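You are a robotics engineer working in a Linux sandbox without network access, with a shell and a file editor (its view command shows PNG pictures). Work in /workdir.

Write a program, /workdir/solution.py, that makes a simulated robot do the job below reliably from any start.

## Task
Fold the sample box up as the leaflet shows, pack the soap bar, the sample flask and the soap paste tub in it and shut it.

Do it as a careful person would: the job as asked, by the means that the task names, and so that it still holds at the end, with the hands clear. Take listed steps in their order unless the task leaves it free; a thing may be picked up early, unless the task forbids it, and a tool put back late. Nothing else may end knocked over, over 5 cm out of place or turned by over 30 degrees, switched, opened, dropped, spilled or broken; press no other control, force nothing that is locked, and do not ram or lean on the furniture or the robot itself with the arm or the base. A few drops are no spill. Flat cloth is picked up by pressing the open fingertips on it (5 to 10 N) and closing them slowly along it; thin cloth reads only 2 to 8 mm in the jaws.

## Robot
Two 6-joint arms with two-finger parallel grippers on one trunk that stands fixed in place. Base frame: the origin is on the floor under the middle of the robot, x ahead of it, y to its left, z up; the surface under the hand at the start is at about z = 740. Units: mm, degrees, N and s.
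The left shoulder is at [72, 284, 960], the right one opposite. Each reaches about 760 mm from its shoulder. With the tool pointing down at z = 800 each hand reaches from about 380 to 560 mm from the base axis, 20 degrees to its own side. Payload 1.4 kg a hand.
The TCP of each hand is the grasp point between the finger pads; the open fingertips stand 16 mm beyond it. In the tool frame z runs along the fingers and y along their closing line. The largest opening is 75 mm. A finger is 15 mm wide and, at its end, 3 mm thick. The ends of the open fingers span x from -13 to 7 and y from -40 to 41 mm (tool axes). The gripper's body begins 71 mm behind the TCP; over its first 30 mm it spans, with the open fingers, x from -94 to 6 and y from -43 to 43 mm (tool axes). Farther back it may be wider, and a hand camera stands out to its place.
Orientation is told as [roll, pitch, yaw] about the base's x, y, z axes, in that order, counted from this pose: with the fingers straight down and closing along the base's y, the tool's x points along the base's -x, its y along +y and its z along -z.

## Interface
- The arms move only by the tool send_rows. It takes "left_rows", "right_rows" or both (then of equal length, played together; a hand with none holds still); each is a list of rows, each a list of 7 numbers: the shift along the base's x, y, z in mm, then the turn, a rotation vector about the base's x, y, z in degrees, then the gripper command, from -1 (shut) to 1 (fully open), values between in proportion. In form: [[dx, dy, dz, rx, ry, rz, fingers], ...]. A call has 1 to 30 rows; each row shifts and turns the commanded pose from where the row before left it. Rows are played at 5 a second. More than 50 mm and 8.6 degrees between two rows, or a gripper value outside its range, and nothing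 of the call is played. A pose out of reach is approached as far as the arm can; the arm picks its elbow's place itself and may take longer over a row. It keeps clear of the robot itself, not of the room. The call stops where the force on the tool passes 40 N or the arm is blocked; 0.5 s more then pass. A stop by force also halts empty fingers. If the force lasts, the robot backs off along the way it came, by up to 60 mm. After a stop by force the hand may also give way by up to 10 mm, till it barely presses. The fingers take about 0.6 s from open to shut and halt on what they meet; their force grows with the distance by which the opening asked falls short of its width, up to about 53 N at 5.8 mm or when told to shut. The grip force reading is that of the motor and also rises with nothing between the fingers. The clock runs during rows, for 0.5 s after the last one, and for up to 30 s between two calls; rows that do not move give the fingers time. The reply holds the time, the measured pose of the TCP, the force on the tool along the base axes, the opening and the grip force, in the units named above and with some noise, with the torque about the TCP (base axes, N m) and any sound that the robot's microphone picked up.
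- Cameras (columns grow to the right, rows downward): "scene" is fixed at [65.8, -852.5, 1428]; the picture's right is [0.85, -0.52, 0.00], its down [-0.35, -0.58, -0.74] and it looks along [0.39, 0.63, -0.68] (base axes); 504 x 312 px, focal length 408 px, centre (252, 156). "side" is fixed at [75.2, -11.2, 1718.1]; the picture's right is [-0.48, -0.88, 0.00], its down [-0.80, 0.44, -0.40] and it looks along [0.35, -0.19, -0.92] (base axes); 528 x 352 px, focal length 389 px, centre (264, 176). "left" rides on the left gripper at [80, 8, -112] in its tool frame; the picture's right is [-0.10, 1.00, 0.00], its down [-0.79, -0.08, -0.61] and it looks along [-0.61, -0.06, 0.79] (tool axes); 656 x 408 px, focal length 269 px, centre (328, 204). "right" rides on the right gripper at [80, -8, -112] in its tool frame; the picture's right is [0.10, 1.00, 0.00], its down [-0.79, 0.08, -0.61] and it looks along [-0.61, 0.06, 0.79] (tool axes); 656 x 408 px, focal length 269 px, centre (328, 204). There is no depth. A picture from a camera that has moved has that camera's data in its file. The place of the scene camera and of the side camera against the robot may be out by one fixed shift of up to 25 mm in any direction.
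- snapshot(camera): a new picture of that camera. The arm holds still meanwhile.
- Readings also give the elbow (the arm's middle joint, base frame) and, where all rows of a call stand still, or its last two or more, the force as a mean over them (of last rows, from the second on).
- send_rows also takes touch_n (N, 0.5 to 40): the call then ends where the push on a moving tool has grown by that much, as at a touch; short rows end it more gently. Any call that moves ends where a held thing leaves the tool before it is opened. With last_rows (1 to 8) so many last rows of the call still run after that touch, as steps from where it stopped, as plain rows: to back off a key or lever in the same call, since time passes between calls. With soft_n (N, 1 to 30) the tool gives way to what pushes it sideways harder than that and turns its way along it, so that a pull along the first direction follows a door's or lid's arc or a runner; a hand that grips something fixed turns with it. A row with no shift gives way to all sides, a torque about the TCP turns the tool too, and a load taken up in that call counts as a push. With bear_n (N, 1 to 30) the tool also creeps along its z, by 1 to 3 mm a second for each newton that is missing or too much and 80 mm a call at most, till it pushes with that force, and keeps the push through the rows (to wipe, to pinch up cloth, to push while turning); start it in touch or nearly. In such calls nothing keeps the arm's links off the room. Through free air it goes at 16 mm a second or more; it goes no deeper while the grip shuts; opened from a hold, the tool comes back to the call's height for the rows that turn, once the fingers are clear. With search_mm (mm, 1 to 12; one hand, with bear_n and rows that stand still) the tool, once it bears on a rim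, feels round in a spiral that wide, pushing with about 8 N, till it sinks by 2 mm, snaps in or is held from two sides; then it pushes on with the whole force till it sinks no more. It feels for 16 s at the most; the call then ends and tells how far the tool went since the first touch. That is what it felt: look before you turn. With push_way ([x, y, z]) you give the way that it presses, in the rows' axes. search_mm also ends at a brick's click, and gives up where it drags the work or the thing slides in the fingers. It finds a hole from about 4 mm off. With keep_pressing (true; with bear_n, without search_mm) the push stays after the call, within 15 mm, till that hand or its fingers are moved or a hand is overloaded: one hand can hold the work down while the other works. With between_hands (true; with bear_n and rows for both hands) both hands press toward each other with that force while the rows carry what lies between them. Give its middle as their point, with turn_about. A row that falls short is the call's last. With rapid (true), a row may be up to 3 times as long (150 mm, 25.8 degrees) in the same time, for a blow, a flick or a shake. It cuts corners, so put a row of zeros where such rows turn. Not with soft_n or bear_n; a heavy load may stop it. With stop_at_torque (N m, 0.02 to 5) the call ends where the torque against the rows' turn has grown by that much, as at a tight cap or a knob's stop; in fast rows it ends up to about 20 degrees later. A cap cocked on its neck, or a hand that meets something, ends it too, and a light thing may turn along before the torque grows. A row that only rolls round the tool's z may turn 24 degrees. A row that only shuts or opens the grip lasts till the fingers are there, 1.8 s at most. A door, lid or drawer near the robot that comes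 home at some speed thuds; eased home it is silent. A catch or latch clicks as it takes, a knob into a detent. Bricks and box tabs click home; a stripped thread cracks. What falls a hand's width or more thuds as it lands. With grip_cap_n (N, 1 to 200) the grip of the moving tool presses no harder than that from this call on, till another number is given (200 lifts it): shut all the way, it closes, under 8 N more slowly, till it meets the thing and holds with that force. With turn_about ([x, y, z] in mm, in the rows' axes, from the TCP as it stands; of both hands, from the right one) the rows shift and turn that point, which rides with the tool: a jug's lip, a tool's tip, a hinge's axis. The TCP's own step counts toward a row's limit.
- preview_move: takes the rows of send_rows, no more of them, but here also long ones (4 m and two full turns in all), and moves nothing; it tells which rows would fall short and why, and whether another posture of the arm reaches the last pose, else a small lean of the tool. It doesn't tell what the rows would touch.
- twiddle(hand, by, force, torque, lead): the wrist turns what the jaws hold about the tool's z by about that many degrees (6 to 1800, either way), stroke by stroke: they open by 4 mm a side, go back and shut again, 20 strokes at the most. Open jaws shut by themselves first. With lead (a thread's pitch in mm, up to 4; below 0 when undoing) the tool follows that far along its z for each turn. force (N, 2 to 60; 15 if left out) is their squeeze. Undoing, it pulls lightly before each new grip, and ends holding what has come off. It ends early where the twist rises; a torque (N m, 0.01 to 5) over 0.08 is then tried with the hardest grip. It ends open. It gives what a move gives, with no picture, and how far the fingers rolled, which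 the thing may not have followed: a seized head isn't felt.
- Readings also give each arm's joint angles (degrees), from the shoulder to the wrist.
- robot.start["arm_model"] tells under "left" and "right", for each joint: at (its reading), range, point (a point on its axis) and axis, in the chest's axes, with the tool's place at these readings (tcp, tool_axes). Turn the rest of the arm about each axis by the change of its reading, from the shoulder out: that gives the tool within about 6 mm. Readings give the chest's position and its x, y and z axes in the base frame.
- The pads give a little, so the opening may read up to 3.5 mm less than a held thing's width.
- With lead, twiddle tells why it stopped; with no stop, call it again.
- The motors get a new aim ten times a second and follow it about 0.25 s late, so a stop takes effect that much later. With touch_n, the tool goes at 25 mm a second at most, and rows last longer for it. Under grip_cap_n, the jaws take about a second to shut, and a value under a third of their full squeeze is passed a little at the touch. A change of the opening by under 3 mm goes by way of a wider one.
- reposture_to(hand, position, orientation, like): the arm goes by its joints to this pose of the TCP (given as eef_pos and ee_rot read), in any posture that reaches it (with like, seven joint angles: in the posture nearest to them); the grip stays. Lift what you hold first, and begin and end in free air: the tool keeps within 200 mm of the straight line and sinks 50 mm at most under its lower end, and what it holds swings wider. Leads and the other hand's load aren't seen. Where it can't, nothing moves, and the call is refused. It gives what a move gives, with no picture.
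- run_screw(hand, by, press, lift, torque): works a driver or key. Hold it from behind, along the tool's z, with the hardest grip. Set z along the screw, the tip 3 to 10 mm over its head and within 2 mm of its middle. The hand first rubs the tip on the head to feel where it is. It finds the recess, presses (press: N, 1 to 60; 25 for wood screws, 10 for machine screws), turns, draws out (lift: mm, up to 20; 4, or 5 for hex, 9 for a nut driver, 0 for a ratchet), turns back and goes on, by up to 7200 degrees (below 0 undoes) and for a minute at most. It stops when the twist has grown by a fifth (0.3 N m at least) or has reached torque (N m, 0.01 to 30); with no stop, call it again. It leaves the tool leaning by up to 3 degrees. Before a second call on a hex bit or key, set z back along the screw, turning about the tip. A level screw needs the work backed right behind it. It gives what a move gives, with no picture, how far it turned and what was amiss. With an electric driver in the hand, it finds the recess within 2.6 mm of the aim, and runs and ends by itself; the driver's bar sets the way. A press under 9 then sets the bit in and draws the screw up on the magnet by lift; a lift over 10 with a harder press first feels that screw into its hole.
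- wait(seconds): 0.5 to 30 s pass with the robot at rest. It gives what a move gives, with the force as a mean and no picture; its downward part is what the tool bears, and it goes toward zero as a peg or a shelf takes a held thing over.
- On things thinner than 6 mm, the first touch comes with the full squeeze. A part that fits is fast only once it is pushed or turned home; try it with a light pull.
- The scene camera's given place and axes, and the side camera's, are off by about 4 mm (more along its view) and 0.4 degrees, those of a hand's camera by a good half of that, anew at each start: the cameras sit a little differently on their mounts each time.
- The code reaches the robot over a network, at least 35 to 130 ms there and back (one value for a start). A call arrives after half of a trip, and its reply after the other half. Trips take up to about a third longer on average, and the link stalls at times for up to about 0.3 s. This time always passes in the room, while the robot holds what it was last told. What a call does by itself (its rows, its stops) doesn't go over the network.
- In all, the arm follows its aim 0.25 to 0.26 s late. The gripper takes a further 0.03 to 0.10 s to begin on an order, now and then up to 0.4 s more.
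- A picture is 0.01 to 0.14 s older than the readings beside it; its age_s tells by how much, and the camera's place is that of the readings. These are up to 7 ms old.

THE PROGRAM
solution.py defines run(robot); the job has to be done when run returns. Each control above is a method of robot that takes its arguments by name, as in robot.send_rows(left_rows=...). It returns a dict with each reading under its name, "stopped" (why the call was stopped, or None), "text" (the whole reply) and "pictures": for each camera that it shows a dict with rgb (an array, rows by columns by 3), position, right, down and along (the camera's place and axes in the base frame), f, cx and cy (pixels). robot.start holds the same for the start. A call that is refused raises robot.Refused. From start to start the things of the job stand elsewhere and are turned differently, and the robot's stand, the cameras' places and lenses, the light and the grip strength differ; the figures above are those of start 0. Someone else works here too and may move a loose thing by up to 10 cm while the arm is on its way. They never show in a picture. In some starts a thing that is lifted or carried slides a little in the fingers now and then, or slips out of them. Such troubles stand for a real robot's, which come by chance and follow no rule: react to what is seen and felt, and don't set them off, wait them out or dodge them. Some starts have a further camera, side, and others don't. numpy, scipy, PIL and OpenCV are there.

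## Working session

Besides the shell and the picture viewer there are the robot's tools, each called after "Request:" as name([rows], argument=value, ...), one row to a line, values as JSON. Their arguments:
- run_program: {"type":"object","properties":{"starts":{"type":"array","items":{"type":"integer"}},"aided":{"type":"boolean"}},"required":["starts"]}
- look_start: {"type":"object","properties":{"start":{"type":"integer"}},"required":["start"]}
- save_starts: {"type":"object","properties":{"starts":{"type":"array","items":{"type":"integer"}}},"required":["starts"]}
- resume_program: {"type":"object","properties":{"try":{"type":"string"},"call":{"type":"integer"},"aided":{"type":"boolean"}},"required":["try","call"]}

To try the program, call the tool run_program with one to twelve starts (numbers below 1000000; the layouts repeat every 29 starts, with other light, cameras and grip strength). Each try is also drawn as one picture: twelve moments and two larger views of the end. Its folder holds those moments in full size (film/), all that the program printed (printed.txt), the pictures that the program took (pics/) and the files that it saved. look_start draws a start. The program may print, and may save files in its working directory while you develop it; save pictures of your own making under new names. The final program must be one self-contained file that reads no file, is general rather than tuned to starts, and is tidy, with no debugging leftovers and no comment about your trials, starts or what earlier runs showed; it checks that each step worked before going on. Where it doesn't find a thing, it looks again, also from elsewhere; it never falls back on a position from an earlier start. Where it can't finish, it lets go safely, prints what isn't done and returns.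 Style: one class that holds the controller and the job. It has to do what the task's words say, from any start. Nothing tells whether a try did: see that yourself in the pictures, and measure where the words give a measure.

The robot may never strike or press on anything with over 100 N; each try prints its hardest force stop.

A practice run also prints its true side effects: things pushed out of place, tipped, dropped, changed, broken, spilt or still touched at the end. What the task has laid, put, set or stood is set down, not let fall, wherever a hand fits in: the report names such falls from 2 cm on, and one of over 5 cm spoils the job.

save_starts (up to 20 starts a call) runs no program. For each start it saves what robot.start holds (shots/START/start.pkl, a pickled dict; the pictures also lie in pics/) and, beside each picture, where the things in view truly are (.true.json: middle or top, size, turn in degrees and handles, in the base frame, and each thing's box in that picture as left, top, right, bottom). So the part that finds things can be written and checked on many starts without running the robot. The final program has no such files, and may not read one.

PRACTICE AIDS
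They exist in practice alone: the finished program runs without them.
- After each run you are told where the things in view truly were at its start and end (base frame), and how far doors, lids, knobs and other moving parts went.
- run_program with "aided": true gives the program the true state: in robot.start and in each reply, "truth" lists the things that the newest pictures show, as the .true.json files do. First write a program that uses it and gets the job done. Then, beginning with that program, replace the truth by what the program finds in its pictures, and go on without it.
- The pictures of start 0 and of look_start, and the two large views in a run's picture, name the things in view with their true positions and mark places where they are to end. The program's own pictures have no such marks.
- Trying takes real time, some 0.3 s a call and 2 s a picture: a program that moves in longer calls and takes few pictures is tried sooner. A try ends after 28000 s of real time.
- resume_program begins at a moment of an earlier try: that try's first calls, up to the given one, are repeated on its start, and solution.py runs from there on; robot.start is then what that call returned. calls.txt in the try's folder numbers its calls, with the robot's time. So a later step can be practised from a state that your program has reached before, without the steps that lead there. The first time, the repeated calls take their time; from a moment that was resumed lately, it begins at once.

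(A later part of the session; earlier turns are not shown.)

```bash
cd /workdir; cat src/05_strokes.py src/08_class.py src/10_motion.py src/20_calib.py src/25_track.py
```

```text
def make_stroke(bases, base_costs, grips, keys, touches=(), alone=0):
    """What a hand has to do: for one base and one grip, its fingertips pass base @ key @ grip for all keys.

    A key is a pose, an opening and a push in the base's axes; grips come with their costs, and may change from key to key.
    At the last keys, as many as alone says, the other hand is no longer in the way.
    """
    poses, widths, pushes = (np.array(part, float) for part in zip(*keys))
    return SimpleNamespace(bases=np.array(bases), base_costs=np.array(base_costs), grips=grips[0].reshape(len(grips[0]), -1, 4, 4),
                           grip_costs=grips[1], keys=poses, widths=widths, pushes=pushes, touches=touches, shared=np.arange(len(keys)) < len(keys) - alone)


def jaw_grips(pitches=range(-40, 41, 10)):
    """Hands that point down and close along y, pitched about that line."""
    pitch, flip = grid(pitches, (0, 180))
    return shift(0, 0, 5.5 * np.abs(np.sin(np.radians(pitch)))) @ turn(EY, pitch) @ turn(EZ, flip) @ DOWN, (pitch / 30) ** 2


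def sample_grips(size, askew):
    """Jaws across a sample, from the middle of its underside; askew, also off its middle and off its axes."""
    spare = (size[0] - size[1]) / 2.5
    yaws = range(0, 180, 15) if not spare else (-30, -15, 0, 15, 30) if askew else (0,)
    x, yaw, roll, pitch, flip = grid(np.unique((-spare * askew, 0, spare * askew)), yaws, (-10, 0, 10), range(-50, 51, 10), (0, 180))
    grips = shift(x, 0, 12 + 0.55 * np.abs(roll)) @ turn(EZ, yaw) @ turn(EX, roll) @ turn(EY, pitch) @ turn(EZ, flip) @ DOWN
    return grips @ shift(0, 0, 7), (pitch / 45) ** 2 + (roll / 9) ** 2 + (x / 20) ** 2 + (yaw / 20) ** 2 * (spare > 0)


def stick_grips(leans, yaws=range(0, 360, 45)):
    """Shut hands that point down or lean in any direction."""
    lean, way, yaw = grid(leans, range(0, 360, 30), yaws)
    keep = (lean > 0) | (way == 0)
    return (turn(EZ, way) @ turn(EY, lean) @ turn(EZ, yaw - way) @ DOWN)[keep], (lean[keep] / 40) ** 2


def tip_corner(pose, direction):
    """The corner of the shut fingertips that stands out farthest in a direction."""
    return pose[..., :3, 3] + (pose[..., :3, :3] * (np.clip(5 * (direction @ pose[..., :3, :3]), -1, 1) * (5.5, 3, 0))[..., None, :]).sum(-1)


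def on_corner(grips):
    return shift(*-tip_corner(grips, -EZ).T) @ grips


def floor_hold():
    """Pressing the shut fingertips on the floor of the box."""
    x, y = grid((-45, 0, 45), (0, 35))
    grips, costs = stick_grips((0, 20, 40, 55), range(0, 360, 60))
    return make_stroke(shift(x, y, CARD), (x / 100) ** 2, (on_corner(grips), costs), [(np.eye(4), 0, -HOLD * EZ)])


def lift_pose(tilt, width, height=0):
    """Jaws across a panel, tilted about the fingertip that stands in its crease."""
    return shift(0, 0, height) @ turn(EX, tilt) @ shift(0, width / 2, 0)


def ajar_width(angle):
    """The opening at which upright jaws hold a panel at an angle."""
    return 2 + BITE / np.tan(np.radians(np.clip(angle, 15, 90)))


def pinch_pose(length, width):
    """Upright jaws that hold a panel between a pad on its edge and a fingertip on its face."""
    angle = np.arctan2(BITE, max(width - 2, 0))
    return shift(0, length * np.cos(angle) + (CARD - max(width, CARD)) / 2, max(1, length * np.sin(angle) - BITE))


def view_stroke(target, distances, width=75):
    """Holding the hand's camera on a point of the box."""
    grips, _ = stick_grips((0, 20, 40), range(0, 360, 30))
    distances = np.array(distances, float)
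    grips = grips[:, None] @ shift(0.42 * distances - 80, 0, 128 - 0.91 * distances)
    grips = grips.reshape(-1, 4, 4)
    costs = 5 * (1 + grips[:, 2, :3] @ (-0.42, 0, 0.91))
    high = grips[:, 2, 3] + target[2] - width / 2 * np.abs(grips[:, 2, 1]) > 45
    return make_stroke([shift(*target)], [0], (grips[high], costs[high]), [(np.eye(4), width, FREE)])


def furniture(table, margin):
    """The leaflet, two walls and the things on the next table, as blocks."""
    board = table @ shift(-96, 0, 0) @ turn(EY, 36)
    blocks = [(board, (0, -212, 0), (20, 212, 330)), (board, (0, -170, 0), (200, 170, 330)), (table, (100, -999, -700), (999, 999, 999)),
              (table, (-999, 535, -700), (999, 999, 999)), (table, (-380, -999, -700), (999, -565, 170))]
    return [(pose, np.subtract(low, margin), np.add(high, margin)) for pose, low, high in blocks]


class BoxPacker:
    """The controller of both arms and the job that they do."""

    def __init__(self, robot):
        self.robot = robot
        self.reading = robot.start
        self.box = None
        self.sightings = []
        self.angles = dict.fromkeys(PANELS, 0.0)
        self.room = []
        self.items = {}
        self.overbent = {}
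        self.clicks = 0
        self.locked = False
        self.whites = {}
        self.arms = {}
        for hand in HANDS:
            side = SIGN[hand]
            right = unit((-0.0975 * side, 0.9952, 0))
            down = unit(np.cross((-0.6091, -0.0597 * side, 0.7908), right))
            q = self.read_joints(hand)
            self.arms[hand] = SimpleNamespace(
                sent=self.read_pose(hand), aim=q, width=self.reading[hand + "_width"], way=np.zeros(6),
                trim=np.zeros(6), push=np.zeros(6), last=q, play=np.zeros(6), error=np.zeros(22), stand=np.eye(4), load=np.zeros((0, 3)),
                mount=frame(np.c_[right, down, np.cross(right, down)], (79.6, 7.8 * side, -112.1 - TIP)))

    # ---- the arms

    def read_pose(self, hand):
        rotation = Rotation.from_euler("xyz", self.reading[hand + "_ee_rot"], degrees=True).as_matrix()
        return frame(rotation, self.reading[hand + "_eef_pos"]) @ DOWN

    def read_joints(self, hand):
        return joints_for(hand, self.read_pose(hand) @ shift(0, 0, TIP))

    @staticmethod
    def error_terms(hand, q, play):
        """How an arm's zero errors, give under weight and play enter its true joint angles."""
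        load = weight_torque(hand, q) - (0, 9, 5, 0, 0, 0)
        return np.c_[np.eye(6), np.diag(load)[:, 1:5], -np.diag(play)]

    def true_joints(self, hand):
        arm, q = self.arms[hand], self.read_joints(hand)
        return q + self.error_terms(hand, q, arm.play) @ arm.error[:16]

    def tip(self, hand):
        """Where the fingertips truly are."""
        return self.pose_at(hand, self.true_joints(hand))

    def aim(self, hand):
        """Where the fingertips were last sent."""
        return self.pose_at(hand, self.arms[hand].aim)

    def pose_at(self, hand, q):
        return self.arms[hand].stand @ forward(hand, q)

    def joints(self, hand, pose):
        return joints_for(hand, inverse(self.arms[hand].stand) @ pose)

    def row(self, hand, q, width, push):
        """The row that brings the true joints to q, leading each joint by its friction."""
        arm = self.arms[hand]
        arm.way = np.clip(arm.way + (q - arm.aim) / 0.2, -1, 1)
        arm.trim = arm.trim * np.exp(-np.abs(q - arm.aim) / 3)
        arm.aim, arm.width, arm.push = q, width, push
        weight = weight_torque(hand, q)
        lead = lead_for(hand, q, push[:3], push[3:])[0] + (FRICTION + LOAD_FRICTION * weight) * arm.way - SAG * weight + arm.trim
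        motor = q - self.error_terms(hand, q - arm.error[:6], arm.way) @ arm.error[:16] + lead
        motor = np.clip(motor, JOINT_RANGE[:, 0] + (1, 1, 18, 1, 1, 1), JOINT_RANGE[:, 1] - 1)
        pose = forward(hand, motor) @ shift(0, 0, -TIP)
        step = gap(arm.sent, pose)
        step /= max(1, np.linalg.norm(step[:3]) / 49.5, np.linalg.norm(step[3:]) / 8.5)
        arm.sent = nudge(arm.sent, step)
        return [*map(float, step), float(np.clip(width / 37.5 - 1, -1, 1))]

    def play(self, tracks, **options):
        """Plays lists of (joints, opening), one entry a row, for one hand or both together."""
        count = max(map(len, tracks.values()))
        for first in range(0, count, 30):
            rows = {hand + "_rows": [self.row(hand, *track[min(i, len(track) - 1)])
                                     for i in range(first, min(first + 30, count))]
                    for hand, track in tracks.items()}
            self.note(self.robot.send_rows(**rows, **options))
            if self.reading["stopped"] or "hand out of reach" in self.reading["text"]:
                self.recover(tracks)
                return False
        return True

    def recover(self, halted):
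        """Gives both arms a known command again after a stop; a hand that held still presses on as before."""
        for hand, arm in self.arms.items():
            arm.sent = self.read_pose(hand)
            try:
                self.note(self.robot.reposture_to(hand=hand, position=list(self.reading[hand + "_eef_pos"]),
                                                  orientation=list(self.reading[hand + "_ee_rot"])))
            except self.robot.Refused:
                pass
        for hand, arm in self.arms.items():
            push, arm.push = arm.push, np.zeros(6)
            arm.aim, arm.way = self.true_joints(hand), np.zeros(6)
            if hand not in halted and push[:3].any():
                self.move(hand, push=push[:3])

    def note(self, reading):
        self.reading = reading
        self.clicks += sum(line.count("click") for line in reading["text"].splitlines() if "heard" in line)
        for hand, arm in self.arms.items():
            q = self.read_joints(hand)
            moved = np.abs(q - arm.last) > 0.15
            arm.play = np.clip(arm.play + moved * (q - arm.last) / 0.2, -1, 1)
            arm.last = np.where(moved, q, arm.last)

    def track(self, hand, poses, width=None, speed=60, push=(0, 0, 0), at=FREE):
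        """Rows along straight lines through fingertip poses, at a speed in mm a second.

        The push (N, at a place in the tool's axes) builds up evenly on the way.
        """
        arm = self.arms[hand]
        width, push = arm.width if width is None else width, np.r_[push, at]
        poses = [self.aim(hand), *poses]
        steps = [gap(a, b) for a, b in zip(poses, poses[1:])]
        times = np.cumsum([0] + [max(np.linalg.norm(s[:3]) * 5 / speed, np.linalg.norm(s[3:]) / min(6, speed / 8), 1e-3)
                                 for s in steps])
        count = np.ceil(max(times[-1], np.linalg.norm((push - arm.push)[:3]) / 4))
        rows = []
        for part in np.arange(1, count + 1) / count:
            i = min(np.searchsorted(times, part * times[-1]) - 1, len(steps) - 1)
            pose = nudge(poses[i], steps[i] * (part * times[-1] - times[i]) / (times[i + 1] - times[i]))
            rows.append((self.joints(hand, pose), width, arm.push + part * (push - arm.push)))
        return rows

    def move(self, hand, *poses, width=None, speed=60, push=(0, 0, 0), at=FREE, **options):
        return self.play({hand: self.track(hand, poses or [self.aim(hand)], width, speed, push, at)}, **options)

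    def swing(self, hand, stops, width):
        """Takes an arm through sets of joint angles by turning all joints evenly."""
        arm, rows = self.arms[hand], []
        for start, end in zip([arm.aim, *stops], stops):
            fine = forward(hand, np.linspace(start, end, 6))
            steps = np.array([gap(a, b) for a, b in zip(fine, fine[1:])])
            count = 5 * max(np.linalg.norm(steps[:, :3], axis=1).max() / 32, np.linalg.norm(steps[:, 3:], axis=1).max() / 7.5)
            rows += [*np.linspace(start, end, int(count) + 2)[1:], end]
        return self.play({hand: [(q, width, np.zeros(6)) for q in rows]})

    def grip(self, hand, width, **options):
        self.play({hand: [(self.arms[hand].aim, width, self.arms[hand].push)]}, **options)

    def settle(self, hand, within=1.0, tries=3):
        """Trims the command, in free air, till the fingertips rest on their aim."""
        arm = self.arms[hand]
        for _ in range(tries):
            if np.linalg.norm(gap(self.tip(hand), self.aim(hand))[:3]) < within:
                break
            miss = arm.aim - self.true_joints(hand)
            back = miss * np.sign(arm.way) < -0.1
            arm.trim = np.where(back, -0.15 * np.sign(miss), np.clip(arm.trim + 0.8 * miss, -3, 3))
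            arm.way = np.where(np.abs(miss) > 0.1, np.sign(miss), arm.way)
            self.play({hand: [(arm.aim, arm.width, arm.push)] * 2})

    # ---- the cameras

    def look(self, camera):
        """A new picture, with the camera's pose as well as it is known."""
        view = dict(self.robot.snapshot(camera=camera)["pictures"][camera])
        if camera in HANDS:
            view["pose"] = self.tip(camera) @ self.arms[camera].mount
        else:
            view["pose"] = frame(np.c_[view["right"], view["down"], view["along"]], view["position"])
        image = view["rgb"].astype(np.float32)
        if camera not in self.whites and self.box is not None:
            x, y = grid(range(-80, 81, 10), range(-120, 121, 10))
            colours = sample(image, project(view, view["pose"], carry(self.box, np.c_[x, y, 0 * x])), 0)
            self.whites[camera] = np.median(colours[colours[:, 0] >= np.percentile(colours[:, 0], 70)], 0)
        white = self.whites.get(camera, np.median(image[image.min(2) >= np.percentile(image.min(2), 80)], 0))
        view["image"] = image * (170 / np.maximum(white, 60))
        return view

    def find_mount(self, hand, views):
        """Finds how a camera sits on its hand from the silhouettes of the open fingers."""
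        shade = np.log(np.max([view["rgb"].max(2) for view in views], 0).astype(np.float32) + 5)
        ends = [(a * (1, side, 1), b * (1, side, 1), side) for side in (1, -1) for a, b in zip(FINGER, FINGER[1:])]
        points = np.array([a + (b - a) * t - TIP * EZ for a, b, _ in ends for t in np.linspace(0.2, 0.8, 6)])
        ways = np.repeat([unit(b - a) * side for a, b, side in ends], 6, 0)
        mount = self.arms[hand].mount

        def pixels(step, where=points):
            return project(views[0], nudge(mount, step), where)

        normals = unit(pixels(np.zeros(6), points + ways) - pixels(np.zeros(6)))[:, ::-1] * (-1, 1)
        trials = np.c_[np.mgrid[-8:9, -7:8, -8:9].reshape(3, -1).T, np.zeros((17 * 15 * 17, 3))]
        spots = project(views[0], mount, points - trials[:, None, :3])
        contrast = sample(shade, spots + 2 * normals, 0) - sample(shade, spots - 2 * normals, 0)
        step = trials[np.clip(contrast, -0.4, 0.4).sum(1).argmax()]
        across = np.arange(-3, 3.1, 0.5)
        for _ in range(3):
            values = np.exp(sample(shade, pixels(step)[:, None] + across[:, None] * normals[:, None], 0))
            rise = np.clip(np.diff(values), 1e-3, None) ** 2
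            found = pixels(step) + normals * (rise @ (across[1:] - 0.25) / rise.sum(1))[:, None]
            trust = np.clip((values[:, -1] / values[:, 0] - 1.2) * 2, 0, 1)
            step = least_squares(lambda s: np.r_[trust * ((pixels(s) - found) * normals).sum(1), s / (3, 3, 3, .1, .1, .1)],
                                 step, loss="soft_l1", f_scale=0.5).x
        self.arms[hand].mount = nudge(mount, step)

    @staticmethod
    def card_edges(view):
        """Pixels where pale card borders on the green mat, with normals toward the mat."""
        image = cv2.GaussianBlur(view["image"], (0, 0), 0.7)
        red = image[..., 0]
        slope = np.dstack([cv2.Sobel(red, -1, 1, 0), cv2.Sobel(red, -1, 0, 1)]) / 8
        steep = np.linalg.norm(slope, axis=2)
        rows, columns = np.nonzero(steep > 4)
        pixels, normals = np.c_[columns, rows][:32000].astype(float), -unit(slope[rows, columns])[:32000]
        before, here, after = sample(steep, pixels + np.array([-1, 0, 1])[:, None, None] * normals)
        inner, outer = sample(image, pixels + np.array([-3.5, 4.5])[:, None, None] * normals)
        keep = ((here >= before) & (here > after) & (inner[:, 0] > 1.35 * outer[:, 0]) & (inner.max(1) < 1.3 * inner.min(1))
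                & (outer[:, 1] * inner[:, 0] > 1.17 * outer[:, 0] * inner[:, 1])
                & (outer[:, 1] * inner[:, 2] > 1.05 * outer[:, 2] * inner[:, 1]))
        peak = 0.5 * (before - after)[keep] / (before - 2 * here + after)[keep]
        return pixels[keep] + peak[:, None] * normals[keep], normals[keep]

    def fit_blank(self, view, guess, reach):
        """A camera's pose against the flat blank, searched within a reach (mm) of the guess.

        Gives the pose, its information matrix and the length of the outline that was seen.
        """
        pixels, normals = self.card_edges(view)
        if len(pixels) < 60:
            return guess, np.zeros((6, 6)), 0
        pixels, normals = pixels[::len(pixels) // 900 + 1], normals[::len(pixels) // 900 + 1]
        points, outward = outline_points(1.5)
        tree = cKDTree(np.c_[points[:, :2], 25 * outward[:, :2]])

        def laid(camera):
            spots = unproject(view, camera, pixels, CARD)[:, :2]
            along = unproject(view, camera, pixels + normals[:, ::-1] * (1, -1), CARD)[:, :2] - spots
            return spots, unit(along)[:, ::-1] * (1, -1)

        def refine(camera, gates):
            for gate in gates:
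                spots, ways = laid(camera)
                nearest = tree.query(np.c_[spots, 25 * ways])[1]
                close = ((np.linalg.norm(spots - points[nearest, :2], axis=1) < gate)
                         & ((ways * outward[nearest, :2]).sum(1) > 0.9))
                if close.sum() < 30:
                    return camera, np.zeros((6, 6)), 0
                edge, out = points[nearest[close]], outward[nearest[close]]
                edge[:, 2] -= 0.8 * CARD * (((camera[:3, 3] - edge) * out).sum(1) > 0)
                across = unit(project(view, camera, edge + np.cross(EZ, out)) - project(view, camera, edge))[:, ::-1] * (1, -1)

                def misfit(step):
                    moved = nudge(camera, step)
                    return np.r_[((project(view, moved, edge) - pixels[close]) * across).sum(1),
                                 gap(guess, moved) * gate / (60, 60, 60, 15, 15, 15)]

                result = least_squares(misfit, np.zeros(6), loss="cauchy", f_scale=gate / 3, max_nfev=8)
                camera = nudge(camera, result.x)
            seen = 6 * len(np.unique(nearest[close][np.abs(result.fun[:-6]) < 1] // 4))
            return camera, result.jac[:-6].T @ result.jac[:-6] * 300 / close.sum(), seen

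        spots, ways = (part[::4] for part in laid(guess))
        centre = np.r_[np.median(spots, 0), 0]
        offsets = np.mgrid[-reach:reach + 1:6, -reach:reach + 1:6].reshape(2, -1).T
        starts = []
        for yaw in np.arange(-(reach // 18), reach // 18 + 1) * 3:
            spin = shift(*centre) @ turn(EZ, yaw) @ shift(*-centre)
            trial = spots @ spin[:2, :2].T + spin[:2, 3] + offsets[:, None]
            facing = np.broadcast_to(25 * ways @ spin[:2, :2].T, trial.shape)
            cost = np.minimum(tree.query(np.dstack([trial, facing]), distance_upper_bound=16)[0], 16).mean(1)
            starts.append((cost.min(), shift(*offsets[cost.argmin()], 0) @ spin @ guess))
        starts = [guess] + [pose for _, pose in sorted(starts, key=lambda start: start[0])[:3]]
        return max((refine(pose, (22, 14, 9, 5, 3, 2)) for pose in starts), key=lambda fit: fit[2])

    def sight_blank(self, hand, view, reach):
        """Adds a hand camera's sight of the flat blank to the calibration."""
        arm, q = self.arms[hand], self.read_joints(hand)
        camera, information, seen = self.fit_blank(view, inverse(self.box) @ self.tip(hand) @ arm.mount, reach)
        if seen < 250:
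            return False
        spread = np.linalg.inv(information + 1e-6 * np.eye(6)) + np.diag([0.7, 0.7, 0.7, 0.15, 0.15, 0.15]) ** 2
        self.sightings.append(SimpleNamespace(
            hand=hand, q=q, terms=self.error_terms(hand, q, arm.play), camera=camera, place=self.place,
            read=forward(hand, q)[:3, 3],
            weight=np.linalg.cholesky(np.linalg.inv(spread)).T))
        self.calibrate()
        return True

    def calibrate(self):
        """Fits both arms' errors (joints, then stand) and the blank's places to all sightings."""
        usual = np.r_[np.zeros(6), 0.1, 0.1, 0.5, 0.5, 0.2, 0.13, 0.04, 0.04, 0.12, 0.08, np.zeros(6)]
        scatter = np.r_[0.6, 1.5, 1.5, 3, 2, 2, 0.1, 0.15, 0.3, 0.3, np.full(6, 0.05), 15, 15, 10, 0.5, 0.7, 0.5]
        middle = np.array([350.0, 0, 800])

        def stand(error):
            return nudge(shift(*middle), error[16:]) @ shift(*-middle)

        def misfit(x):
            errors, places = dict(zip(HANDS, x[:44].reshape(2, 22))), x[44:].reshape(-1, 3)
            parts = [(errors[hand] - usual) / scatter for hand in HANDS]
            for s in self.sightings:
                tip = stand(errors[s.hand]) @ forward(s.hand, s.q + s.terms @ errors[s.hand][:16])
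                camera = inverse(on_table(*places[s.place])) @ tip @ self.arms[s.hand].mount
                parts += [s.weight @ gap(s.camera, camera), (tip[:3, 3] - s.read) / 15]
            return np.concatenate([*parts, (x[44:] - np.ravel(self.places)) / 100])

        start = np.concatenate([self.arms[hand].error for hand in HANDS] + list(self.places))
        self.fit = least_squares(misfit, start, loss="soft_l1", f_scale=2, max_nfev=10, x_scale="jac")
        x = self.fit.x
        for hand, error in zip(HANDS, x[:44].reshape(2, 22)):
            arm, before = self.arms[hand], self.true_joints(hand)
            arm.error, arm.stand = error, stand(error)
            arm.aim = arm.aim + self.true_joints(hand) - before
        self.places = list(x[44:].reshape(-1, 3))
        self.box = on_table(*self.places[self.place])

    def survey(self):
        """Finds the table and the blank, and calibrates both arms and the fixed camera on the blank."""
        self.room = furniture(on_table(*find_table([self.look("scene")])), 35)
        for hand in HANDS:
            self.travel(hand, REST, 75)
        scene = self.look("scene")
        self.table = on_table(*find_table([scene]))
        self.room = furniture(self.table, 35)
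        rough = find_blank([scene], self.table)
        self.places, self.place, self.box = [rough], 0, on_table(*rough)
        views = []
        for hand in HANDS:
            ways = self.ways_for(hand, view_stroke((0, -10, 0), (220, 280)), self.box)
            ways, used = [way for way in ways if way.cost < ways[0].cost + 1.6], []
            way = max(ways, key=lambda way: way.grip[2, 3] - 40 * way.cost)
            for _ in range(6):
                self.travel(hand, way.q[0])
                view = self.look(hand)
                if not used:
                    self.find_mount(hand, [view, self.robot.start["pictures"][hand]])
                if self.sight_blank(hand, view, 18 if any(s.hand == hand for s in self.sightings) else 54):
                    views.append(view)
                used.append(way.q[0])
                way = max(ways, key=lambda way: np.linalg.norm((way.q - used) * (1, 1, 1, 1, 1.5, 0.7), axis=1).min())
            self.travel(hand, REST)
        for view, sighting in zip(views, self.sightings):
            view["pose"] = self.box @ sighting.camera
        self.scene_shift = shift(*(self.places[0] - rough)[:2], 0)
        scene["pose"] = self.scene_shift @ scene["pose"]
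        self.table = on_table(*find_table(views + [scene]))
        self.room = furniture(self.table, 10)

    def view_from_above(self, target, distances):
        """Takes whichever hand sees it best over a point of the box, and gives that hand."""
        ways = [way for hand in HANDS for way in self.ways_for(hand, view_stroke(target, distances), self.box)]
        way = min(ways, key=lambda way: way.cost)
        self.travel(way.hand, way.q[0], 75)
        return way.hand

    def observe(self):
        """Finds where the box is and how its panels stand."""
        self.track_box(self.look("scene"))
        hand = self.view_from_above((0, 60, 20), (260, 320))
        self.track_box(self.look(hand))
        self.travel(hand, REST)

    def track_box(self, view):
        return True

    def find_sample(self, name):
        hand = self.view_from_above(self.lying(name)[:3, 3], (220, 300))
        self.track_sample(name, self.look(hand))
        self.travel(hand, REST)

    def track_sample(self, name, view):
        return True
```

```bash
cd /workdir; cat src/30_plan.py src/40_fold.py
```

```text
    # ---- planning

    def crease(self, name):
        """A crease's frame in the box, as the panels now stand."""
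        return folded(self.angles)[PANELS[name][0]] @ flat_crease(name)

    def loose_blocks(self, box, but=(), over=12):
        """The raised panels and the samples, as blocks."""
        poses, blocks = folded(self.angles), []
        for name, (_, _, _, half, width) in PANELS.items():
            pose = poses[name] @ flat_crease(name)
            if name not in but and max(pose[2, 3], carry(pose, width * EY)[2]) > over:
                blocks.append((box @ pose, (-half, 0, -CARD / 2), (half, width, CARD / 2)))
        for name, pose in self.items.items():
            if name not in but:
                blocks.append(sample_block(name, box @ inverse(self.box) @ pose if self.is_inside(name) else pose))
        return blocks

    def room_left(self, balls, blocks):
        """Room between an arm and the robot's body, the furniture and some more blocks."""
        return np.minimum(clearance(balls, BODY + self.room + blocks), (balls[0][..., 2] - balls[1]).min(-1) - TABLE)

    def ways_for(self, hand, stroke, box):
        """The ways in which a hand can do a stroke, the best first."""
        poses = box @ stroke.bases[:, None, None] @ stroke.keys @ stroke.grips
        q = self.joints(hand, poses)
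        free = leeway(q).min(-1) * (np.abs(np.diff(q, axis=-2)).max((-1, -2), initial=0) < 110)
        base, grip = np.nonzero(free > 2)
        if not len(base):
            return []
        q, poses = q[base, grip], poses[base, grip]
        pushing = np.any(stroke.pushes, 1)
        lead, share = lead_for(hand, q[:, pushing], carry(box @ stroke.bases[base] * (1, 1, 1, 0), stroke.pushes[pushing]))
        every = np.concatenate([q, q[:, pushing] + lead], 1)
        free = np.minimum(free[base, grip], leeway(every).min(-1) + 3)
        centres, radii = arm_balls(hand, every, np.r_[stroke.widths, stroke.widths[pushing]])
        inside = (inverse(self.table) @ poses)[..., 0, 3] - MAT[:, 0].min() - stroke.widths / 2 - 6
        blocks = self.loose_blocks(box, stroke.touches)
        room = np.min([self.room_left((centres[:, :len(pushing)], radii), blocks).min(-1),
                       clearance((centres, radii), BODY).min(-1) + 4,
                       clearance(tip_balls(poses, stroke.widths), self.room + self.loose_blocks(box, (*PANELS, *stroke.touches))).min(-1) * 2 + 8,
                       inside.min(-1, where=stroke.pushes[:, 2] < -9, initial=99)], 0)
        cost = (stroke.base_costs[base] + stroke.grip_costs[grip] + 4 * (1 - share).sum(-1)
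                + tightness(free - 2, 13) + tightness(room - 1, 19))
        shared = np.r_[stroke.shared, stroke.shared[pushing]]
        large = centres[:, shared][:, :, radii > 7].reshape(len(q), -1, 3).astype(np.float32)
        sizes = np.tile(radii[radii > 7], shared.sum()).astype(np.float32)
        return [SimpleNamespace(hand=hand, base=stroke.bases[base[i]], grip=stroke.grips[grip[i], 0], cost=cost[i], q=q[i],
                                last_grip=stroke.grips[grip[i], -1], balls=(large[i], sizes))
                for i in np.argsort(cost) if cost[i] < 99]

    def plan(self, stroke, box, second=None, under=99):
        """The best way to do a stroke; with a second stroke, the other hand's way to do that is its hold."""
        best = None
        for hand in HANDS:
            ways = [way for way in self.ways_for(hand, stroke, box) if way.cost < under]
            if ways and not second:
                best, under = ways[0], ways[0].cost
            holds = self.ways_for(OTHER[hand], second, box) if ways and second else []
            for way in ways[:4] + ways[4:40:4]:
                for first in range(0, len(holds), 30):
                    some = holds[first:first + 30]
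                    if way.cost + some[0].cost >= under:
                        break
                    apart = ball_distance((np.array([hold.balls[0] for hold in some]), some[0].balls[1]), way.balls)
                    costs = way.cost + np.array([hold.cost for hold in some]) + tightness(apart - 22, 40)
                    if costs.min() < under:
                        under = costs.min()
                        best = SimpleNamespace(**{**vars(way), "cost": under, "hold": some[costs.argmin()]})
        return best

    def card_points(self):
        """Points along the edges of all panels as they now stand, in the box."""
        poses = folded(self.angles)
        x, y = grid((-1, -0.5, 0, 0.5, 1), (0.4, 1))
        return np.concatenate([carry(poses[name] @ flat_crease(name), np.c_[x * half, y * width, 0 * x])
                               for name, (_, _, _, half, width) in PANELS.items()])

    def box_routes(self):
        """Routes along which the box can be slid, the shortest first; a sample in the way makes a route longer."""
        x, y, yaw = grid(range(-375, -170, 20), range(-330, 250, 30), range(-180, 180, 10))
        boxes = self.table @ shift(x, y, 0) @ turn(EZ, yaw)
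        blocks = [BODY[1], (np.eye(4), (-60, -460, TABLE + 57), (180, 460, 1100))] + self.room
        support = carry(inverse(self.table) @ boxes, [(0, 0, 0), (0, 70, 0)])[..., 0] - MAT[:, 0].min() > (70, 34)
        boxes = np.array([self.box, *boxes[(clearance((carry(boxes, self.card_points()), 0), blocks) > 4) & support.all(-1)]])
        samples = self.loose_blocks(self.box, (*PANELS, *filter(self.is_inside, self.items)))
        tolls = sum((clearance((carry(boxes, self.card_points()), 0), [block]) < 8 for block in samples), np.full(len(boxes), 0.5))
        tree = cKDTree(np.c_[carry(boxes, 70 * EY), 180 * boxes[:, :2, 0]])
        lengths, before = dijkstra(tree.sparse_distance_matrix(tree, 62).multiply(tolls).tocsr(), indices=0, return_predecessors=True)
        routes = {0: []}
        for i in np.argsort(lengths, kind="stable")[1:np.isfinite(lengths).sum()]:
            routes[i] = routes[before[i]] + [boxes[i]]
            yield routes[i]

    def travel(self, hand, goal, width=None):
        """Takes an arm to joint angles on a way round all that is known to be there."""
        arm, other = self.arms[hand], self.arms[OTHER[hand]]
        width = arm.width if width is None else width
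        blocks = self.loose_blocks(self.box) if self.box is not None else []
        others = arm_balls(OTHER[hand], other.aim, other.width)

        def room(q):
            tip, opening = forward(hand, q), max(width, arm.width, self.reading[hand + "_width"])
            (centres, radii), (ends, sizes) = arm_balls(hand, q, opening), tip_balls(tip, opening)
            balls = np.concatenate([centres, ends, carry(tip, arm.load)], -2), np.r_[radii, sizes + 4, np.full(len(arm.load), 22)]
            return np.minimum(self.room_left(balls, blocks), ball_distance(balls, others) - 10)

        def length(starts, ends):
            q = np.linspace(*np.broadcast_arrays(starts, ends), 16)
            spare = np.min([room(end) - 3 + np.abs(q - end).max(-1) / 3 for end in (arm.aim, goal)], 0)
            lack = np.maximum(np.minimum(spare, 22) - room(q), 0).max(0)
            return np.linalg.norm((q[-1] - q[0]) * (1, 1, 1, 0.6, 0.6, 0.4), axis=-1) + 100 * lack

        stops = [goal]
        if length(arm.aim, goal) > np.linalg.norm(goal - arm.aim) + 1:
            part, up, back = grid((0, 0.3, 0.7, 1), (40, 100, 170, 240), (0, 0.5))
            between = arm.aim + np.outer(part, goal - arm.aim)
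            nodes = joints_for(hand, shift(0, 0, up) @ forward(hand, between + np.outer(back, (0, 1, 1, 1, 1, 0)) * (REST - between)))
            nodes = np.clip(nodes, JOINT_RANGE[:, 0] + (5, 5, 35, 5, 5, 5), JOINT_RANGE[:, 1] - 5)
            first, last = length(arm.aim, nodes), length(nodes, goal)
            a, b = np.array(grid(np.argsort(first)[:12], np.argsort(last)[:12]), int)
            best = np.argmin(first[a] + length(nodes[a], nodes[b]) + last[b])
            stops = [nodes[a[best]], nodes[b[best]], goal]
        return self.swing(hand, stops, width)

    # ---- folding

    def place_of(self, way, key):
        return self.box @ way.base @ key @ way.grip

    def go(self, way, *keys, push=FREE, **options):
        """Moves along keys of a stroke."""
        return self.move(way.hand, *(self.place_of(way, key) for key in keys), push=(self.box @ way.base)[:3, :3] @ push, **options)

    def follow(self, way, keys, **options):
        """Plays keys of a stroke, one a row."""
        rows = [(self.joints(way.hand, self.place_of(way, key)), width, np.r_[(self.box @ way.base)[:3, :3] @ push, FREE])
                for key, width, push in keys]
        return self.play({way.hand: rows}, **options)

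    def reached(self, way):
        """The key of a stroke at which the hand truly is."""
        return inverse(self.box @ way.base) @ self.tip(way.hand) @ inverse(way.grip)

    def come_to(self, way, key, width):
        if not self.travel(way.hand, self.joints(way.hand, self.place_of(way, key)), width):
            raise InterruptedError("the arm was stopped on its way")

    def approach(self, way, key, width):
        """Comes to a stroke's first key and takes a last look at the box from there."""
        self.come_to(way, key, width)
        self.check_box(way)

    def check_box(self, way):
        before = self.box
        if not self.track_box(self.look(way.hand)) or np.linalg.norm(gap(before @ way.base, self.box @ way.base)) > 15:
            raise InterruptedError("the box is not where it was")

    def press(self, way, key, force, at=FREE):
        """Sets the fingertips down gently at a key and presses there."""
        self.go(way, shift(0, 0, 6) @ key, speed=30)
        self.settle(way.hand, 3.5, 2)
        self.go(way, key, push=-3 * EZ, speed=5)
        self.go(way, key, push=-force * EZ, at=at)

    def hold_down(self, hold):
        self.approach(hold, shift(0, 0, 25), 0)
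        self.press(hold, np.eye(4), HOLD)

    def let_up(self, hold):
        self.go(hold)
        self.go(hold, shift(0, 0, 25), speed=40)
        self.travel(hold.hand, REST)

    def along(self, name):
        """Bases along the part of a crease where its panel has the full width, with their costs."""
        places = np.linspace(-1, 1, 5) * (24 if "wing" in name or name in FRONT else 50)
        return shift(0, 15 * ("wing" in name), 0) @ self.crease(name) @ shift(places, 0, 0), (places / 100) ** 2

    def lift_stroke(self, name, tilt, least=0):
        length = PANELS[name][4]
        keys = [(lift_pose(-3, length, 25), length + 18, FREE), (lift_pose(-3, length), length + 18, -PRESS * EZ),
                (lift_pose(45, length - 4), length + 4, -PRESS * EZ)]
        keys += [(turn(EX, part) @ pinch_pose(length, least), least, -4 * EZ) for part in (0, tilt)]
        return make_stroke(*self.along(name), jaw_grips(range(-30, 31, 10)), keys, FRONT[:3] if name in FRONT else (name,))

    def lift(self, name, way):
        """Grips a flat panel between its edge and its crease and tilts it up."""
        length, outward = PANELS[name][4], np.sign(way.grip[1, 1]) * EY
        self.approach(way, lift_pose(-3, length, 25), length + 18)
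        self.press(way, lift_pose(-3.5, length, 1), 10, at=-16 * outward)
        self.grip(way.hand, length + 4, grip_cap_n=200)
        self.go(way, lift_pose(-2.5, length, 1), push=-PRESS * EZ, at=-12 * outward)
        self.grip(way.hand, length - 16, grip_cap_n=19)
        width = self.reading[way.hand + "_width"]
        if width > length - 10:
            self.go(way, *(lift_pose(part, width, -1) for part in np.linspace(0, 45, 4)), push=-PRESS * EZ, at=-width / 2 * outward, speed=30)
            self.note(self.robot.wait(seconds=12))
            width = self.reading[way.hand + "_width"]
        self.grip(way.hand, width + 7, grip_cap_n=200)
        if width < length - 10:
            raise InterruptedError("the card slipped out of the fingers")
        self.go(way, *(lift_pose(part, width + 7, 1) for part in (30, 15, 0)), push=-6 * EZ, at=-width / 2 * outward, speed=30)
        self.angles[name] = 23

    def straddle(self, name, way):
        """Lowers the jaws over a panel that stands ajar."""
        width = ajar_width(self.angles[name])
        key = pinch_pose(PANELS[name][4], width)
        self.approach(way, shift(0, 0, 35) @ key, width + 22)
        self.go(way, key, speed=30)

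    def pinch_up(self, name, way, angle):
        """Shuts the jaws on a panel that stands ajar, which sets it upright, and bends it on to an angle."""
        length = PANELS[name][4]
        widths = np.linspace(min(length - 8, ajar_width(self.angles[name]) + 6), 0, 15)
        keys = [(pinch_pose(length, width), 0, -5 * EZ) for width in widths]
        self.grip(way.hand, 0, grip_cap_n=18)
        self.follow(way, keys, grip_cap_n=35)
        self.check_card(way.hand)
        tilted = turn(EX, np.linspace(0, angle - 90, 5)) @ keys[-1][0]
        self.go(way, *tilted, push=-6 * EZ, speed=30)
        self.note(self.robot.wait(seconds=15))
        self.angles[name] = rest_angle(angle)
        self.go(way, *tilted[::-1], push=-4 * EZ, speed=40)
        self.grip(way.hand, 30, grip_cap_n=200)
        self.go(way, shift(0, 0, 35) @ tilted[0])

    def check_card(self, hand):
        if not 1 < self.reading[hand + "_width"] < 9:
            raise InterruptedError("the card is not between the fingers")

    def flatten(self, name, way, angle):
        """Presses a standing panel over to an angle with the back of the leaning fingers."""
        def key(part):
            edge = carry(turn(EX, part), (0, PANELS[name][4], -CARD / 2))
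            tip = edge - carry(turn(EX, max(part, 142)), 11 * EY)
            return shift(*tip) @ turn(EX, 42) @ shift(0, 3, 0), 0, -np.interp(part, (80, 95), (3, 8)) * EZ

        self.approach(way, shift(0, 6, 25) @ key(80)[0], 0)
        self.go(way, key(80)[0], speed=25)
        self.follow(way, [key(part) for part in range(80, 126, 2)])
        for part in range(126, 176, 2):
            self.follow(way, [key(part)])
            tip = self.reached(way)[:3, 3]
            if np.degrees(np.arctan2(tip[2] + 1.5, tip[1])) > angle:
                break
        self.note(self.robot.wait(seconds=10))
        self.angles[name] = rest_angle(angle)
        self.go(way, *(key(back)[0] for back in (part, 140, 120)), shift(0, 6, 25) @ key(100)[0], speed=40)

    @staticmethod
    def ear_pose(name, angle, height=0):
        """Jaws astride an ear at an angle, from the foot of its crease."""
        return turn(EZ, np.prod(np.sign(PANELS[name][1])) * angle) @ shift(37, 0, 31 + height)

    def ear_stroke(self, name, start, end):
        across, along = np.sign(PANELS[name][1])
        leans = np.array([3])
        bases = shift(91.5 * across, 78.2 * along, CARD / 2) @ turn(EY, across * leans) @ turn(EZ, 90 * along)
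        keys = [(self.ear_pose(name, start, 40), 36, FREE)] + [(self.ear_pose(name, a), 30, FREE) for a in np.linspace(start, end, 5)]
        return make_stroke(bases, (leans / 18) ** 2, jaw_grips(), keys, (name, PANELS[name][0]))

    def bear_round(self, name, way, angles):
        """Takes a pinched ear through angles, bearing down on the whole side so that the box does not turn along."""
        middle = carry(self.box, np.r_[np.sign(PANELS[name][1]) * (88, 35), 0])
        poses = [self.place_of(way, self.ear_pose(name, angle)) for angle in angles]
        self.play({way.hand: [(self.joints(way.hand, pose), 0, np.r_[-8 * EZ, carry(inverse(pose), middle)]) for pose in poses]})

    def twist_ear(self, name, way, start, end):
        """Pinches an ear and turns it about its crease."""
        self.approach(way, self.ear_pose(name, start, 40), 36)
        self.go(way, self.ear_pose(name, start), speed=40)
        self.settle(way.hand, 2.5)
        self.grip(way.hand, 0, grip_cap_n=45)
        self.check_card(way.hand)
        back = max(start, 0.6 * end)
        self.bear_round(name, way, [start, *np.arange(start, start + 33, 4)])
        self.angles[name] = start + 30
        self.check_box(way)
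        self.bear_round(name, way, np.linspace(start + 34, end, int(end - start - 25) // 4))
        self.note(self.robot.wait(seconds=10))
        self.angles[name] = rest_angle(end)
        self.bear_round(name, way, np.linspace(end, back, 12))
        self.go(way)
        self.grip(way.hand, 30, grip_cap_n=200)
        self.go(way, self.ear_pose(name, back, 40))

    def pinch_grips(self, name, places, depth=20):
        """Jaws astride a raised panel."""
        grips, costs = jaw_grips()
        edge = self.crease(name) @ turn(EX, self.angles[name] - 90) @ shift(places, 0, PANELS[name][4] - depth)
        return (edge[:, None] @ grips).reshape(-1, 4, 4), np.tile(costs, len(places))

    def carry_way(self, box, route):
        """The best way to slide the box along a route by one of its sides."""
        keys, ways = [(shift(0, 0, 30), 30, FREE)] + [(inverse(box) @ pose, 30, FREE) for pose in (box, *route)], []
        for name in SIDES:
            grips, costs = self.pinch_grips(name, (-45, 0, 45))
            clear = clearance(hand_balls(box @ grips, 30), self.room + self.loose_blocks(box, (name,))) > 6
            if self.angles[name] > 40 and clear.any():
                moving = *PANELS, *filter(self.is_inside, self.items)
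                ways.append(self.plan(make_stroke([np.eye(4)], [0], (grips[clear], costs[clear]), keys, moving), box))
        return min(filter(None, ways), key=lambda way: way.cost, default=None)

    def slide_box(self, route):
        """Slides the box along a route, in several goes where one grip cannot take it all the way."""
        while route:
            legs = (route[:count] for count in range(len(route), 0, -1))
            way, leg = next(((way, leg) for leg in legs if (way := self.carry_way(self.box, leg))), (None, None))
            if not way:
                return
            keys, route = inverse(self.box) @ np.array(leg), route[len(leg):]
            self.approach(way, shift(0, 0, 30), 30)
            self.go(way, np.eye(4), speed=40)
            self.grip(way.hand, 0, grip_cap_n=30)
            self.check_card(way.hand)
            if not self.go(way, *shift(0, 0, 1.5) @ keys, speed=50):
                self.put_box(self.box @ self.reached(way))
                raise InterruptedError("the box did not come along")
            self.settle(way.hand, 3)
            self.grip(way.hand, 30, grip_cap_n=200)
            self.go(way, shift(0, 0, 35) @ keys[-1])
            self.put_box(self.box @ keys[-1])
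            self.withdraw()
            self.observe()

    def put_box(self, pose):
        """Notes a new pose of the box, and so of the samples in it."""
        box = on_table(*pose[:2, 3], np.degrees(np.arctan2(pose[1, 0], pose[0, 0])))
        self.items.update({name: box @ inverse(self.box) @ self.items[name] for name in self.items if self.is_inside(name)})
        self.box = box
```

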